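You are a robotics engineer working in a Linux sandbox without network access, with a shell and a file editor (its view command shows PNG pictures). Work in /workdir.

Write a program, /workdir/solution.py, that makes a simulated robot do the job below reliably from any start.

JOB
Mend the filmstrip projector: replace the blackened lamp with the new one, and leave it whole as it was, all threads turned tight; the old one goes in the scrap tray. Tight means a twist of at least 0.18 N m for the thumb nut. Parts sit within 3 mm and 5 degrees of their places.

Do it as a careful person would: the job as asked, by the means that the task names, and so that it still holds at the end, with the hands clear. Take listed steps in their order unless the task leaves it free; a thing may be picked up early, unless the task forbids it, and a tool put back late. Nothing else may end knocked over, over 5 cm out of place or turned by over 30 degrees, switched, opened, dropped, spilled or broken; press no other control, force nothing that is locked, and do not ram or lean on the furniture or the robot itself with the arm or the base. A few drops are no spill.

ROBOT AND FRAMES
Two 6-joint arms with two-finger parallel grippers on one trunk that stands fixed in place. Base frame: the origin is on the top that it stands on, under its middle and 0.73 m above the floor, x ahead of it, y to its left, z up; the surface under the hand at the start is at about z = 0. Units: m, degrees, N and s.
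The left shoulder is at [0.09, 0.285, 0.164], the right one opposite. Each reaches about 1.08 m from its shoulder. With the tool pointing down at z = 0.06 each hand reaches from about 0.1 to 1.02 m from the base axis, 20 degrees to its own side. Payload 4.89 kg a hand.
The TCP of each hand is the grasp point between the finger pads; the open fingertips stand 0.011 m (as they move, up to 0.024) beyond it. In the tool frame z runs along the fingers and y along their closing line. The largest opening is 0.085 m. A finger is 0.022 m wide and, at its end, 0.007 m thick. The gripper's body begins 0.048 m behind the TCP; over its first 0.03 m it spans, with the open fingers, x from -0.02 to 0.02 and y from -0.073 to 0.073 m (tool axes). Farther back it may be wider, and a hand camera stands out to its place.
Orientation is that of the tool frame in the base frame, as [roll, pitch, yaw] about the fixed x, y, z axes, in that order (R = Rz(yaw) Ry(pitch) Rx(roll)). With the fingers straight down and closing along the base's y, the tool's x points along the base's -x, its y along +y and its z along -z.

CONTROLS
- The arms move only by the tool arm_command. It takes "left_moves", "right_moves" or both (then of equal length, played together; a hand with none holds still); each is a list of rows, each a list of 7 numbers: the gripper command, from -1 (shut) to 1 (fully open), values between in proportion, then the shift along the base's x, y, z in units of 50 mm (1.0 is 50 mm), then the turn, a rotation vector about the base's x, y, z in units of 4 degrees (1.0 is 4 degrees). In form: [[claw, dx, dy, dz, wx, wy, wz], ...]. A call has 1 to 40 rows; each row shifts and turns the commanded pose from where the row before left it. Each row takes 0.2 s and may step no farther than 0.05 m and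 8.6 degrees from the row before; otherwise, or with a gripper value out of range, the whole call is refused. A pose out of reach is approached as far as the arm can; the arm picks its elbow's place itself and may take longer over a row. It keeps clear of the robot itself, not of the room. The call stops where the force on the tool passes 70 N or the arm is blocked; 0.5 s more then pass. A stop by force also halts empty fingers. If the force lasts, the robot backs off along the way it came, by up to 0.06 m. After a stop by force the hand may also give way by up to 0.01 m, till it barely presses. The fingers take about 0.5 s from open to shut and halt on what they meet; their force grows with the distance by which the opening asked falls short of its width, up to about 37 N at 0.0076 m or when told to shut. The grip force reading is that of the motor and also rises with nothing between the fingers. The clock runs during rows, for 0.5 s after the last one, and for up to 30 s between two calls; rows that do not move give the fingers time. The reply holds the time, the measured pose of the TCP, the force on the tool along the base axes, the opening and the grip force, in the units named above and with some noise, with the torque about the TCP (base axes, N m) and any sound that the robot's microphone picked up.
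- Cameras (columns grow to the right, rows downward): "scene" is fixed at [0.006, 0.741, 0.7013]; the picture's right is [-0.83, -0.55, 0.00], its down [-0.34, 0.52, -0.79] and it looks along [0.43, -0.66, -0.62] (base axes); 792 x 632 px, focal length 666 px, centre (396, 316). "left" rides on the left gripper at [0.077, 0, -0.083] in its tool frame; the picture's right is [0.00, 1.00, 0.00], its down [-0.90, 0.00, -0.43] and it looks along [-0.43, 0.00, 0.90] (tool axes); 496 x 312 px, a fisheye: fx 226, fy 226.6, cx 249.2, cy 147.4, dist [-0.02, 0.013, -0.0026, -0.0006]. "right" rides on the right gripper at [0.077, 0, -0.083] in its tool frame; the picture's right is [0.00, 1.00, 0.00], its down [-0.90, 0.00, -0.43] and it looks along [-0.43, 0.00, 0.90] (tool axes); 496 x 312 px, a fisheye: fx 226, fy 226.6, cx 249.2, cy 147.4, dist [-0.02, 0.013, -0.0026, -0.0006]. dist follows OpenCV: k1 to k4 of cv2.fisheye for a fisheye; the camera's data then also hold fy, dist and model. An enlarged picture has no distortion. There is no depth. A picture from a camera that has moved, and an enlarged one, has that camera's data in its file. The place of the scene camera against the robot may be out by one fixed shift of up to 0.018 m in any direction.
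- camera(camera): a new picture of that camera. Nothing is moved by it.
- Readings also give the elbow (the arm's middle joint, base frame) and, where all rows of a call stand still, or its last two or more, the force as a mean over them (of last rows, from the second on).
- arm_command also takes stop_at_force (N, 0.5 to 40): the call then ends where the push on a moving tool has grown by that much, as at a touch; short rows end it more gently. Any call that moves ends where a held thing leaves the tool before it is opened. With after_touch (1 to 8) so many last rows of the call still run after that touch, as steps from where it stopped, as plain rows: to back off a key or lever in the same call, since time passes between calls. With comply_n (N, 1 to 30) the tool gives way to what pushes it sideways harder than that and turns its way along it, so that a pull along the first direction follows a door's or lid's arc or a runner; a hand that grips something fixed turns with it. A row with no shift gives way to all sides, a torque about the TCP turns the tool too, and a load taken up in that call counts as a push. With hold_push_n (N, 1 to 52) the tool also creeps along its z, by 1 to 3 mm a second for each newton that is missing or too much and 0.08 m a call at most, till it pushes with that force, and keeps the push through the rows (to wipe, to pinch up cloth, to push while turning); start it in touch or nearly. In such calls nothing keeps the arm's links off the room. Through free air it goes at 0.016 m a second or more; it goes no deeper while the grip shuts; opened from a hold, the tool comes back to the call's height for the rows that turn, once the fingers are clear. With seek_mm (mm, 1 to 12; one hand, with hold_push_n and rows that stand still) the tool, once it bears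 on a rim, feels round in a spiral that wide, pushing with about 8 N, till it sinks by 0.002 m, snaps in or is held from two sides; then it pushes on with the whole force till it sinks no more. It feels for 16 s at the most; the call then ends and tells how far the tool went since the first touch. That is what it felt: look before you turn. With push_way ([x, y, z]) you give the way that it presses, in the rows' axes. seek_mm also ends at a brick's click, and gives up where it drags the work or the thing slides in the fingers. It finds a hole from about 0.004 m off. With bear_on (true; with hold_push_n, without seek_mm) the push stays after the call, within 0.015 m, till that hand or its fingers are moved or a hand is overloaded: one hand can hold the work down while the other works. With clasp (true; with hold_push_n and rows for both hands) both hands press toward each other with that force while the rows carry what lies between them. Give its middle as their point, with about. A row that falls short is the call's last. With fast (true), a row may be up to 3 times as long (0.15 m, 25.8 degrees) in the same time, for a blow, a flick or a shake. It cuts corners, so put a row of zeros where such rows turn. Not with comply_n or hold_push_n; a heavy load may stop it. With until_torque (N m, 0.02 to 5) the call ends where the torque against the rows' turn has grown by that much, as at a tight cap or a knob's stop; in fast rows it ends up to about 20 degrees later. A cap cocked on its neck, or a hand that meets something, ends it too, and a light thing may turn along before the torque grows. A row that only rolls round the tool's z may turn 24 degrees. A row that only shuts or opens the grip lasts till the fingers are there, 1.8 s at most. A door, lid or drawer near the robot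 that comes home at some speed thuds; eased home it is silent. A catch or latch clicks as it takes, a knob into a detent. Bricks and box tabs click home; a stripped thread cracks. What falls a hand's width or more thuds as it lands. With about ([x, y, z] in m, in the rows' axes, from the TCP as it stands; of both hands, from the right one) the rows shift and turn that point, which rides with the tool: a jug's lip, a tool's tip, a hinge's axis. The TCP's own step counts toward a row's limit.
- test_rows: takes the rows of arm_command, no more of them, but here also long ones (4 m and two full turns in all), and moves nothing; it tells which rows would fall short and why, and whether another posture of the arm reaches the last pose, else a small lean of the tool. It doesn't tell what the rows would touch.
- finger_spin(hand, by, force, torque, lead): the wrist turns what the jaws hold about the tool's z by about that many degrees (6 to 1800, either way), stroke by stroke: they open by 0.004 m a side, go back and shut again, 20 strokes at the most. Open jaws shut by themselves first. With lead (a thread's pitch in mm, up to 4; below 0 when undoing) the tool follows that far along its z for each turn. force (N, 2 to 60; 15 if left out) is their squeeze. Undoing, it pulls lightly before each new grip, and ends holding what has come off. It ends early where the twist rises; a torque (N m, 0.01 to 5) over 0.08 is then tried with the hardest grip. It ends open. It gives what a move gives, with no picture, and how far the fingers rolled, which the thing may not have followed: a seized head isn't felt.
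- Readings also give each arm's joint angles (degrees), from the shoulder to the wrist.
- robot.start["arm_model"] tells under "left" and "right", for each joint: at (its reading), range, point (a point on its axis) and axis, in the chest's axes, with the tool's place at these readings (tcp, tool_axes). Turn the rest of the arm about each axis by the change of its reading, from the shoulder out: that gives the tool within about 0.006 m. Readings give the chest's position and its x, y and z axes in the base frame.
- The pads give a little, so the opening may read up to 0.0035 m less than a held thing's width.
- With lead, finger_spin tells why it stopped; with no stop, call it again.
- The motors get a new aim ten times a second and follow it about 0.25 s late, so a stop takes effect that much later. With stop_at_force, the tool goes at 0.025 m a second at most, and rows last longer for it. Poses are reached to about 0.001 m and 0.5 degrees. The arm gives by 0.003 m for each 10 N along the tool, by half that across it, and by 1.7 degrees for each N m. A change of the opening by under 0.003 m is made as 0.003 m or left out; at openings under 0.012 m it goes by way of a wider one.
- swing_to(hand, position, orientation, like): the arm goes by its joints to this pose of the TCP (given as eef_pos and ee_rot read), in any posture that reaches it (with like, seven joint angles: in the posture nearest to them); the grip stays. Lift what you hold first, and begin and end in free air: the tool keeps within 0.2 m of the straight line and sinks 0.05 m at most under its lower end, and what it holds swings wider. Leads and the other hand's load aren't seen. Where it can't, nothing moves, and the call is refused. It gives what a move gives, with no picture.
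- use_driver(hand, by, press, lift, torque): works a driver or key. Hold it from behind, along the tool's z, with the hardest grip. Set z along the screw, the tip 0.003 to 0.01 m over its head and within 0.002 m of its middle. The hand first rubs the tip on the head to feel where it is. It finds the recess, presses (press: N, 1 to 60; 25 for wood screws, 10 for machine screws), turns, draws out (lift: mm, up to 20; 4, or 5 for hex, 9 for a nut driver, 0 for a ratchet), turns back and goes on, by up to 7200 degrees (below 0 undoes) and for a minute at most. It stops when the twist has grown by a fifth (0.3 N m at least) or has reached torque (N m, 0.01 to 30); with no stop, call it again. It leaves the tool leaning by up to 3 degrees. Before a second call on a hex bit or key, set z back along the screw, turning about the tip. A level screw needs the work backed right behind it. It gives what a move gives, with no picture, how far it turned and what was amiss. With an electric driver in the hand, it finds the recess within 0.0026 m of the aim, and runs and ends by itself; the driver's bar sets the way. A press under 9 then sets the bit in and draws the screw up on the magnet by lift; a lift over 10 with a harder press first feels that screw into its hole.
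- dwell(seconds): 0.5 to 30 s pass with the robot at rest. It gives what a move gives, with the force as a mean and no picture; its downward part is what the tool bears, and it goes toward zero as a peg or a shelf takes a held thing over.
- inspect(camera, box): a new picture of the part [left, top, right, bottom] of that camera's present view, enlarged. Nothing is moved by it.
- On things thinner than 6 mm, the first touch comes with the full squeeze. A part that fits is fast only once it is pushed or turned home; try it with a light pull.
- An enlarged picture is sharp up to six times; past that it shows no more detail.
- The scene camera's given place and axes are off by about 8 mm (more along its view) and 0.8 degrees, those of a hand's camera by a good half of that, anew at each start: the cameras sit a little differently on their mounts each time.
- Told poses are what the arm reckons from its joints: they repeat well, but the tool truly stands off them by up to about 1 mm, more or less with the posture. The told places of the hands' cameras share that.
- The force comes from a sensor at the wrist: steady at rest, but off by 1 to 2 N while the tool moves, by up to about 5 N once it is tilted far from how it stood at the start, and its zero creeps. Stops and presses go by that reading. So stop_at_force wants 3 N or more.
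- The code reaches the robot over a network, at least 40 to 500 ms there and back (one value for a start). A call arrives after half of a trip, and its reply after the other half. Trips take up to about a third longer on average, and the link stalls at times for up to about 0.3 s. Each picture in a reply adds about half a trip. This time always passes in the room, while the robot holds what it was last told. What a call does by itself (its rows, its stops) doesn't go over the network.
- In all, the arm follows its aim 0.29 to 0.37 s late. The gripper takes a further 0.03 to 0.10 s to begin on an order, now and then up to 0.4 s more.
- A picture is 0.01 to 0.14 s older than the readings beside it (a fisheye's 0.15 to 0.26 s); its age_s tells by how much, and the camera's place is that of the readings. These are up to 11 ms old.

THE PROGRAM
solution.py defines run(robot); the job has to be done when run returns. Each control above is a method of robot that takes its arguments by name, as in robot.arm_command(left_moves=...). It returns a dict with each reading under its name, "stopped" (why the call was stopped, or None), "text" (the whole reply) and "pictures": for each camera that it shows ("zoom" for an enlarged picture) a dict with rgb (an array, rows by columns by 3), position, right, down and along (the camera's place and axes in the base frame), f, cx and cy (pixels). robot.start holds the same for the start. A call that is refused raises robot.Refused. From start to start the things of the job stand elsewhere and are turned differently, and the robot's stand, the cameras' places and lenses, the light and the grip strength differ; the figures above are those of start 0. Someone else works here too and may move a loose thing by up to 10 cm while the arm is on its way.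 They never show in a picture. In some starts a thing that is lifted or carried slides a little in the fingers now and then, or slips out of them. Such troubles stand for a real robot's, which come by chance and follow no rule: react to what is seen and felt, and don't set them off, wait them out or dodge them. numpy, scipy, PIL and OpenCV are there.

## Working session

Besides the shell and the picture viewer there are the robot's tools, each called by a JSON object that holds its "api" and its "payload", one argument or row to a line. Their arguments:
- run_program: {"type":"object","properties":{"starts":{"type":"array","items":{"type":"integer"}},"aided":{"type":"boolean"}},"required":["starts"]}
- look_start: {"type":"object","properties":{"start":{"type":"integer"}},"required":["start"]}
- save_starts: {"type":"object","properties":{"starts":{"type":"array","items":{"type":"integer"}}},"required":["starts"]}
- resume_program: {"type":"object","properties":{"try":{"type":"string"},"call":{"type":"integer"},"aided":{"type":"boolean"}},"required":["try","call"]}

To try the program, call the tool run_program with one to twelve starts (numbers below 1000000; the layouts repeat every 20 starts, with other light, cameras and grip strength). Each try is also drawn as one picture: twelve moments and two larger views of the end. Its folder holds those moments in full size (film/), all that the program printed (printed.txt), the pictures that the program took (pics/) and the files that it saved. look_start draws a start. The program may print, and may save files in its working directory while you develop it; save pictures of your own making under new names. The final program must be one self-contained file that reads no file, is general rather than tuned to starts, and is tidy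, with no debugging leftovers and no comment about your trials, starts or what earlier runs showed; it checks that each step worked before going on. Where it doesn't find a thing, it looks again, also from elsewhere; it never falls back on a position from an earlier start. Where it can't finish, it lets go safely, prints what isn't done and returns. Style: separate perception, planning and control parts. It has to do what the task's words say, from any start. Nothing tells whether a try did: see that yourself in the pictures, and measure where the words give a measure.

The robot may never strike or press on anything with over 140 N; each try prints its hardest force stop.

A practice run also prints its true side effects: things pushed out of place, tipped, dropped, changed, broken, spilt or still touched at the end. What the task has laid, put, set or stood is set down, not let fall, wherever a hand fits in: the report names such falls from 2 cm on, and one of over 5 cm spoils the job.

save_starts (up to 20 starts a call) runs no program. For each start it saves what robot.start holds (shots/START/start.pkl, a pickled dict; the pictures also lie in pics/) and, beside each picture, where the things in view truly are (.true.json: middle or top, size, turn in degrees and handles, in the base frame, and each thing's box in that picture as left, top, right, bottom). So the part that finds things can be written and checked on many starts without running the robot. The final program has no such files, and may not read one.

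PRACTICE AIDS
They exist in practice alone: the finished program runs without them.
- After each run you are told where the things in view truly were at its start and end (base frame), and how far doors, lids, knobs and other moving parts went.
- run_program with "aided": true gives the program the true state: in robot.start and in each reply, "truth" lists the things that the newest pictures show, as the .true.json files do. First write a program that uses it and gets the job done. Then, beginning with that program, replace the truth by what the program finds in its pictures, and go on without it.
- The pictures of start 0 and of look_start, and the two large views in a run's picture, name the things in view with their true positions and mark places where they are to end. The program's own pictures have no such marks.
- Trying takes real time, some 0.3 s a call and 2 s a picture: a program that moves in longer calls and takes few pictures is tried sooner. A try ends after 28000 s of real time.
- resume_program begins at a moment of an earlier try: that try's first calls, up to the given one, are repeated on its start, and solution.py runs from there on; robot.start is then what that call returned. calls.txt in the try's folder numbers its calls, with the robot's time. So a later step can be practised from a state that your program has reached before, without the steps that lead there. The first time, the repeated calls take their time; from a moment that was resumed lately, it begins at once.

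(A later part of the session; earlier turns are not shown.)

```bash
cd /workdir; wc -l src/*; ls dev; ls runs | tail -20
```

```text
  205 src/a_geometry.py
  212 src/b_models.py
  532 src/c_perception.py
  350 src/d_planning.py
  139 src/e_control.py
  507 src/f_job.py
 1945 total
build.py
cal0.py
cal1.py
chains.py
col.py
corr.pkl
dbg.py
dimfit.py
dims.py
dims2.py
dims3.py
drops.py
e1.py
e10.py
e2.py
e3.py
e4.py
e5.py
e6.py
e7.py
e8.py
e9.py
ed.py
ev.sh
fake.py
final_034.py
ins.py
lg.sh
lib0.py
lib1.py
logset.py
lost.sh
mapv.py
merits.py
mont.py
park.py
pl.py
plan1.py
plan2.py
plan3.py
plan4.py
sup.py
t_over.py
t_tint.py
tight.py
unused.py
x1.py
038_start47
038_start48
038_start49
038_start50
038_start51
039_start42
040_start48
041_start49
042_start52
042_start53
042_start54
042_start55
042_start56
042_start57
042_start58
042_start59
042_start60
042_start61
042_start62
042_start63
```

```bash
cd /workdir; cat src/f_job.py
```

```text
# ==================================================================================================
# The job
# ==================================================================================================

WORK_MIDDLE, WORK_RADIUS = np.array([0.36, 0.0, 0.0]), 0.45
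VANTAGES = [pointing_down((0.37, y, 0.36), pitch=20) for y in (0.0, -0.18, 0.22)]
TURNED_VANTAGES = [turned(vantage, turn(z=yaw)) for yaw in (90, -90) for vantage in VANTAGES]
HIGH = 0.42
TORQUE = 0.27  # N m, half as much again as counts as tight


class Lost(Failure):
    """Things are not where they were."""

    def __init__(self, *names):
        super().__init__(f"the {' and the '.join(names)} could not be seen in place")
        self.names = names


class Job:
    """The steps of the job. Each starts from the scene as it is, so it can be tried again."""

    TRIES = 8

    def __init__(self, robot):
        self.robot = robot
        self.arm = Arm(robot, "left")
        self.scene = Scene()
        self.eye = Eye(self.arm, self.scene)
        self.planner = Planner(self.arm, self.scene)
        self.pinch = None
        self.tried = []  # the tool poses of grips that have come to nothing
        self.lost = set()  # things that have to be looked for, or were only seen from afar
        self.hemmed = None  # a part that the hand could not get at
        self.fitted = set()  # parts that were put on and felt to go home

    def steps(self):
        steps = [("make room", self.make_room), ("find the projector", self.find_projector),
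                 ("calibrate the camera", self.calibrate), ("find the other things", self.survey),
                 ("stand the new lamp up", self.stand_lamp)]
        steps += [(f"take the {name} off", partial(self.remove, name)) for name in (*NUTS, *COVERS[::-1])]
        steps += [("put the old lamp in the scrap tray", self.scrap)]
        steps += [(f"fit the {name}", partial(self.install, name)) for name in ("new lamp", *COVERS)]
        steps += [(f"screw the {name} tight", partial(self.fasten, name)) for name in NUTS[::-1]]
        return steps + [("check the work", self.check)]

    def attempt(self, label, step):
        for tried in range(self.TRIES):
            try:
                if tried:
                    self.recover()
                step()
                return True
            except Failure as failure:
                print(f"Trying to {label}: {failure}.")
                self.note(failure)
        return False

    def note(self, failure):
        if isinstance(failure, Dropped) and self.scene.held:
            self.lost.add(self.scene.held)
            self.scene.mounted.discard(self.scene.held)
            self.scene.let_go(self.arm.pose)
        elif isinstance(failure, Lost):
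            self.lost.update(failure.names)
        elif isinstance(failure, Hemmed):
            self.hemmed = failure.name
            self.lost.add(failure.name)

    def give_up(self):
        """Set down what is held, at a free place or else straight under the hand, and take the hand away."""
        for step in (self.get_clear, self.put_away, self.let_down, self.get_clear, self.withdraw):
            try:
                step()
            except Failure as failure:
                print(f"While stopping: {failure}.")
                self.note(failure)

    # ---- Moving about ----------------------------------------------------------------------------

    def go(self, goals):
        """Go to the first of some poses that can be reached."""
        self.arm.follow(self.planner.first_route(goals))

    def travel(self, path):
        """Follow a path, and make sure before its descent that the things stand where they stood."""
        top = max(index for index, tool in enumerate(path) if tool[2, 3] > max(p[2, 3] for p in path) - 1e-4)
        self.arm.follow(path[:top + 1])
        missing = self.eye.missing(self.lost)
        if missing:
            raise Lost(*missing)
        if path[top + 1:]:
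            self.arm.follow(path[top + 1:])

    def make_room(self):
        other = Arm(self.robot, "right")
        other.move(at_height(other.pose, HIGH), 0.04)
        other.move(pointing_down((0.50, -0.43, HIGH + 0.03)), 0.04)
        self.arm.move(at_height(self.arm.pose, HIGH), 0.04)

    def withdraw(self):
        self.go(VANTAGES)

    def get_clear(self):
        """Take the hand out from among the things."""
        if self.scene.held:
            for _ in range(5):
                if not self.planner.passable(self.arm.pose, self.arm.opening):
                    self.arm.move(shift(z=0.03) @ self.arm.pose, 0.008)
        else:
            self.arm.open(np.clip(self.arm.opening + 0.012, 0.03, FULL_OPENING))
            if not self.planner.passable(self.arm.pose, self.arm.opening):
                self.arm.move(backed_off(self.arm.pose), 0.01)

    def recover(self):
        self.get_clear()
        self.withdraw()
        if "leaflet" in self.scene.poses:  # it is so light that a falling part can shift it
            self.eye.measure("leaflet", self.eye.close_view("leaflet"), 0.03)
        self.lost.update(self.eye.missing(self.lost))
        for name in [name for name in KINDS if name in self.lost]:
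            self.search(name)
        if self.hemmed:
            self.make_way()

    def make_way(self):
        """Move the nearest loose part away from the one that the hand could not get at."""
        name, self.hemmed = self.hemmed, None
        body = self.scene.body(name)
        gaps = {other: body.gap(loose, 0.08) for other, loose in self.scene.bodies(name, *self.scene.mounted).items()
                if KINDS[other].pinches}
        if min(gaps.values(), default=1) < 0.08:
            other = min(gaps, key=gaps.get)
            self.take(other)
            self.put_down(other, [spot for spot in self.planner.spots(other) if body.distance(spot) > 0.12])

    # ---- Looking ---------------------------------------------------------------------------------

    def still_seated(self, name):
        """Whether a part that was last on or over its seat is there."""
        self.scene.mounted.discard(name)
        seat = self.scene.seat(name)
        if name in self.scene.poses and norm((place(self.scene.poses[name]) - place(seat))[:2]) < 0.04:
            views = []
            for _ in range(2):
                self.go(lookouts(carry(seat, KINDS[name].shape.middle), views))
                self.locate("projector")
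                views.append(self.eye.view(carry(self.scene.seat(name), KINDS[name].shape.middle),
                                           KINDS[name].shape.radius + 0.03))
                if self.eye.finds_seated(name, views[-1]):
                    return True
        self.fitted.discard(name)
        return False

    def finds(self, name, not_at):
        """Poses in which a thing seems to be, from one vantage after another. The doubtful ones come last."""
        areas, vantages, doubtful = [(WORK_MIDDLE, WORK_RADIUS)], VANTAGES + TURNED_VANTAGES, []
        if name in self.scene.poses:
            last = self.scene.body(name).middle * (1, 1, 0)
            areas.insert(0, (last, 0.14))
            vantages.insert(0, pointing_down(last + (0, 0, 0.3), pitch=15))
        for vantage in vantages:
            with suppress(NoWay):
                self.go([vantage])
                fits = self.eye.find(name, areas, not_at)
                doubtful += [(merit, pose) for merit, pose in fits if merit <= SURE]
                yield from (pose for merit, pose in fits if merit > SURE)
        for _, pose in sorted(doubtful, key=lambda fit: -fit[0]):
            if apart(carry(pose, KINDS[name].shape.middle), not_at):
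                yield pose

    def search(self, name):
        """Find a thing anew: on its seat, near where it was, or anywhere."""
        self.lost.add(name)
        if not (name in SEATS and self.still_seated(name) or self.found_loose(name)):
            raise Failure(f"the {name} was not found")
        if not (KINDS[name].pinches and self.scene.held):
            self.lost.remove(name)

    def found_loose(self, name):
        """Whether a thing is found. A part is examined too, but not past a load, which would hide it."""
        mistaken = []
        for pose in self.finds(name, mistaken):
            self.scene.record(name, pose)
            with suppress(NoWay):
                if not KINDS[name].pinches or self.scene.held or self.examine(name):
                    return True
            mistaken.append(carry(pose, KINDS[name].shape.middle))
        return False

    def examine(self, name):
        """Measure a part that may lie in any way, and what it may lie on, from two sides. Tells whether it is there."""
        taken, good = [], []
        while len(good) < 2 and len(taken) < len(good) + 2:
            middle = self.scene.body(name).middle
            self.go(lookouts(middle, taken, self.scene.bodies(name).values()))
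            for support, body in self.scene.bodies(*self.lost).items():
                if support in SUPPORTS and body.distance(middle) < 0.06:
                    self.eye.measure(support, self.eye.close_view(support))
            taken.append(self.eye.close_view(name, 0.03))
            if self.eye.make_out(name, [*good, taken[-1]]):
                good.append(taken[-1])
        return len(good) == 2

    def find_projector(self):
        self.scene.mounted = {"old lamp", *COVERS, *NUTS}
        self.search("projector")
        self.search("leaflet")

    def calibrate(self):
        """Find how the camera sits on its mount by looking at the hood from all round."""
        self.eye.correction = np.eye(4)
        views, poses = [], []
        for height, yaw, pitch in ((0.30, 0, 15), (0.22, 0, 0), (0.22, -110, 0), (0.22, 110, 0)):
            projector = self.scene.poses["projector"]
            self.go([pointing_down(carry(projector, (0, 0, height)), yaw, pitch)])
            view = self.eye.close_view("hood").without("hood", "clamp bar", "chimney", "old lamp", "projector")
            pose, support = fit_uncalibrated(view, self.scene.body("hood"))
            if support < HOOD.support:
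                raise Lost("projector")
            views.append(view)
            poses.append(pose)
        correction, hood, miss = solve_mount(views, poses)
        if miss > 3.0:
            raise Lost("projector")
        self.eye.correction = correction
        self.scene.poses["projector"] = hood @ inv(SEATS["hood"].pose)
        self.scene.poses.update({name: self.scene.seat(name) for name in self.scene.mounted})

    def survey(self):
        for name in ("tray", "holder", "new lamp"):
            self.search(name)
        for vantage in (VANTAGES[2], *VANTAGES[:2]):
            self.go([vantage])
            self.scene.table.update(self.eye.view())

    def locate(self, name):
        """Measure a thing that should be in view; one that lies on its side may have rolled."""
        radius = 0.022 if tilt(self.scene.poses[name]) > 45 else 0.010
        if not self.eye.measure(name, self.eye.close_view(name), radius):
            raise Lost("projector", name) if name in self.scene.mounted else Lost(name)

    # ---- Taking and setting down -----------------------------------------------------------------

    def reach_for(self, name):
        """Put the open fingers round a part."""
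        self.put_away()
        if name in self.lost:
            self.search(name)
        grip, path = self.planner.grip(name, self.tried)
        self.tried.append(grip.tool)
        self.arm.open(grip.pinch.opening)
        self.travel(path)
        if name in self.scene.mounted:
            self.locate("projector")
        self.locate(name)
        grip = self.planner.renewed(name, grip)
        self.arm.move(backed_off(grip.tool, 0.035))
        if self.arm.feel(grip.tool, 6) and norm(place(self.arm.pose) - place(grip.tool)) > 0.004:
            raise Lost(name)
        return grip

    def hold(self, name, grip):
        """Shut the fingers, which centres the part between them."""
        if not self.arm.close(grip.pinch.width):
            raise Lost(name)
        short = place(inv(self.arm.pose) @ grip.tool) * (1, 0, 1)
        self.scene.held, self.scene.in_hand, self.pinch = name, shift(*short) @ grip.in_hand, grip.pinch
        self.fitted.discard(name)
        self.tried.clear()

    def lift(self, name):
        goal = shift(z=0.03) @ self.arm.pose
        if name in self.scene.mounted:
            if "lamp" in name.split() and not self.arm.pull(45):
                self.release()
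                raise Failure("the lamp does not come out of its socket")
            goal = self.planner.off_the_posts()
            self.scene.mounted.remove(name)
        self.arm.move(goal, 0.008)

    def take(self, name):
        if self.scene.held != name:
            self.hold(name, self.reach_for(name))
            self.lift(name)
        self.scene.mounted.discard(name)
        if not self.eye.measure_load():
            self.park(name)
            raise Lost(name)

    def release(self):
        self.arm.open(self.pinch.opening)
        self.scene.let_go(self.arm.pose)
        self.arm.move(backed_off(self.arm.pose), 0.01)

    def put_down(self, name, spots, leans=(0,), on=None):
        """Stand the held part at one of the spots, or lay it there if it can't be stood up."""
        goal, path = self.planner.set_down(name, self.pinch, spots, leans)
        self.travel(path)
        if on:
            before = self.scene.poses[on]
            self.locate(on)
            goal = self.scene.poses[on] @ inv(before) @ goal
        slack = 0.005 if self.eye.measure_load() else 0.022
        tool = goal @ inv(self.scene.in_hand)
        self.arm.move(shift(z=slack + 0.005) @ tool)
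        touched = self.arm.feel(shift(z=-slack - 0.003) @ tool, 4)
        if not touched or self.arm.pose[2, 3] > tool[2, 3] + slack:
            raise Failure(f"the {name} did not come to rest where it should")
        self.release()
        self.scene.poses[name][2, 3] = goal[2, 3]
        if not (tilt(goal) < 10 and self.eye.measure(name, self.eye.close_view(name))):
            self.search(name)

    def park(self, name):
        self.put_down(name, self.planner.spots(name))

    def put_away(self):
        if self.scene.held:
            self.park(self.scene.held)

    def let_down(self):
        if self.scene.held and self.arm.feel(at_height(self.arm.pose, 0), 4):
            self.release()

    def stand_lamp(self):
        for _ in range(4):
            if self.scene.held is None and tilt(self.scene.poses["new lamp"]) < 10:
                return
            self.take("new lamp")
            self.park("new lamp")
        raise Failure("the new lamp still lies on its side")

    # ---- Taking the projector apart --------------------------------------------------------------

    def unscrew(self, name):
        grip = self.reach_for(name)
        for _ in range(8):
            free = "come off" in self.arm.spin(-1800)
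            if not free:
                self.centre_on(name)
                free = self.arm.close(grip.pinch.width) and self.arm.pull(6)
            if free:
                self.hold(name, Grip(grip.pinch, self.arm.pose @ grip.in_hand, grip.in_hand))
                self.lift(name)
                return
        raise Failure(f"the {name} does not come off")

    def centre_on(self, name):
        """Measure a nut between the open fingers, and set them square round it again."""
        self.scene.poses[name][2, 3] += self.arm.pose[2, 3] - self.planner.options(name)[0].tool[2, 3]
        if not self.eye.measure(name, self.eye.close_view(name), 0.005, THREADED):
            raise Lost("projector", name)
        self.arm.move(pointing_down(place(self.planner.options(name)[0].tool), heading(self.arm.pose[:3, 1]) - 90))

    def in_the_way(self, name):
        x, y, _ = carry(inv(self.scene.poses["projector"]), self.scene.body(name).middle)
        return self.scene.held == name or abs(x) < 0.07 and -0.16 < y < 0.05

    def remove(self, name):
        if name in self.scene.mounted and name in NUTS and self.scene.held != name:
            self.unscrew(name)
        if self.in_the_way(name):
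            self.take(name)
            self.park(name)

    def in_tray(self, name):
        middle = carry(inv(self.scene.poses["tray"]), self.scene.body(name).middle)
        return self.scene.held != name and np.all(np.abs(middle) < (0.045, 0.035, 0.04))

    def scrap(self):
        if not self.in_tray("old lamp"):
            self.take_upright("old lamp")
            spots = [(0, 0), (0.015, 0), (-0.015, 0), (0, 0.012), (0, -0.012)]
            self.put_down("old lamp", carry(self.scene.poses["tray"], [(*spot, TRAY_FLOOR) for spot in spots]),
                          leans=(0, 4, 8), on="tray")

    # ---- Putting it together ---------------------------------------------------------------------

    def take_upright(self, name):
        """Take a part so that it hangs straight under the hand, standing it up first if need be."""
        for _ in range(5):
            self.take(name)
            if self.pinch is KINDS[name].pinches[0] and tilt(DOWN @ self.scene.in_hand) < (3 if name in NUTS else 6):
                return
            self.park(name)
        raise Failure(f"the {name} does not hang straight")

    def over_seat(self, name, height):
        """The tool's pose at which the held part is that high over its seat."""
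        seat, in_hand = self.scene.seat(name), self.scene.in_hand
        twins = [seat @ turn(z=yaw) @ inv(in_hand) for yaw in ((0,) if name == "hood" else (0, 180))]
        return shift(z=height) @ max(twins, key=lambda tool: tool[1, 1])

    def height_over_seat(self, name):
        return self.arm.pose[2, 3] - self.over_seat(name, 0)[2, 3]

    def offer(self, name):
        """Line the held part up with its seat, just over where it meets its guide."""
        clear = POST_TOP + 0.02 - SEATS[name].pose[2, 3]
        aside = self.scene.poses["projector"][:3, 1] * (0.09 if name == "hood" else 0.035)
        self.travel(self.planner.first_route([shift(*aside) @ self.over_seat(name, clear)]))
        self.locate("projector")
        self.eye.measure_load()
        self.arm.move(self.over_seat(name, clear))
        self.arm.move(self.over_seat(name, clear - 0.008), 0.008)
        self.locate("projector")
        self.eye.measure_load()
        if self.arm.feel(self.over_seat(name, SEATS[name].entry + 0.006)):
            raise Failure(f"the {name} met something over its seat")
        self.arm.move(self.over_seat(name, SEATS[name].entry + 0.003))

    def lower(self, name, slack):
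        """Lower the held part until it bears within `slack` of its seat, feeling for the way in if it catches."""
        for _ in range(7):
            before = self.height_over_seat(name)
            self.arm.feel(shift(z=-0.004 - before) @ self.arm.pose)
            height = self.height_over_seat(name)
            if before - height < 0.001:
                if height < slack:
                    return
                self.arm.press(8, seek_mm=3)
                self.arm.move(turned(self.arm.pose, turn(*rotation_between(self.arm.pose, self.over_seat(name, 0)))))
        raise Failure(f"the {name} does not go down on its seat")

    def snapped(self):
        """Whether the lamp was heard to snap in, and not to pop out since."""
        return self.arm.sounds.rfind("snap") > self.arm.sounds.rfind("pop")

    def push_home(self, name):
        for force in (22, 34, 48):
            self.arm.press(force)
            if self.snapped():
                return
        raise Failure(f"the {name} did not snap in")

    def verify(self, name):
        """Make sure that a part that was let go of sits on its seat."""
        self.fitted.add(name)
        self.scene.poses[name] = self.scene.seat(name)
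        self.locate(name)

    def install(self, name):
        if name in self.fitted:
            return
        self.take_upright(name)
        self.arm.sounds = ""
        self.offer(name)
        self.lower(name, 0.005)
        if name == "new lamp":
            self.push_home(name)
        self.scene.mounted.add(name)
        self.release()
        if name == "new lamp" and not self.snapped():
            raise Failure(f"the {name} came loose again")
        self.verify(name)

    def start_nut(self, name):
        """Bring a nut onto its thread, and leave the fingers round it."""
        if name in self.scene.mounted and self.scene.held != name:
            self.reach_for(name)
            return
        self.take_upright(name)
        self.offer(name)
        self.lower(name, 0.009)
        self.scene.let_go(self.arm.pose)
        self.scene.mounted.add(name)

    def fasten(self, name):
        if name in self.fitted:
            return
        self.start_nut(name)
        stops = 0
        for _ in range(8):
            stops = stops + 1 if "rose to the torque" in self.arm.spin(1800, torque=TORQUE) else 0
            self.centre_on(name)
            if stops == 2:  # the second stop, with the fingers set square again, confirms the first
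                self.arm.move(backed_off(self.arm.pose), 0.01)
                if self.scene.poses[name][2, 3] < self.scene.seat(name)[2, 3] + 0.003:
                    return self.verify(name)
                self.unscrew(name)
                raise Failure(f"the {name} jammed before it was down")
        raise Failure(f"the {name} does not get tight")

    def check(self):
        """Look the work over, and leave the hand high over it."""
        self.scrap()
        for name in NUTS:
            self.fasten(name)
        for names in (("tray", "old lamp"), ("projector", "hood", *NUTS)):
            self.go(lookouts(self.scene.body(names[1]).middle))
            for name in names:
                self.locate(name)
        self.withdraw()
        if not self.in_tray("old lamp"):
            raise Failure("the old lamp is not in the tray")


def run(robot):
    job = Job(robot)
    steps = job.steps()
    for index, (label, step) in enumerate(steps):
        if not job.attempt(label, step):
            job.give_up()
            print("Not done:", "; ".join(label for label, _ in steps[index:]))
            return
    print("The lamp is replaced and the projector is whole again.")
```

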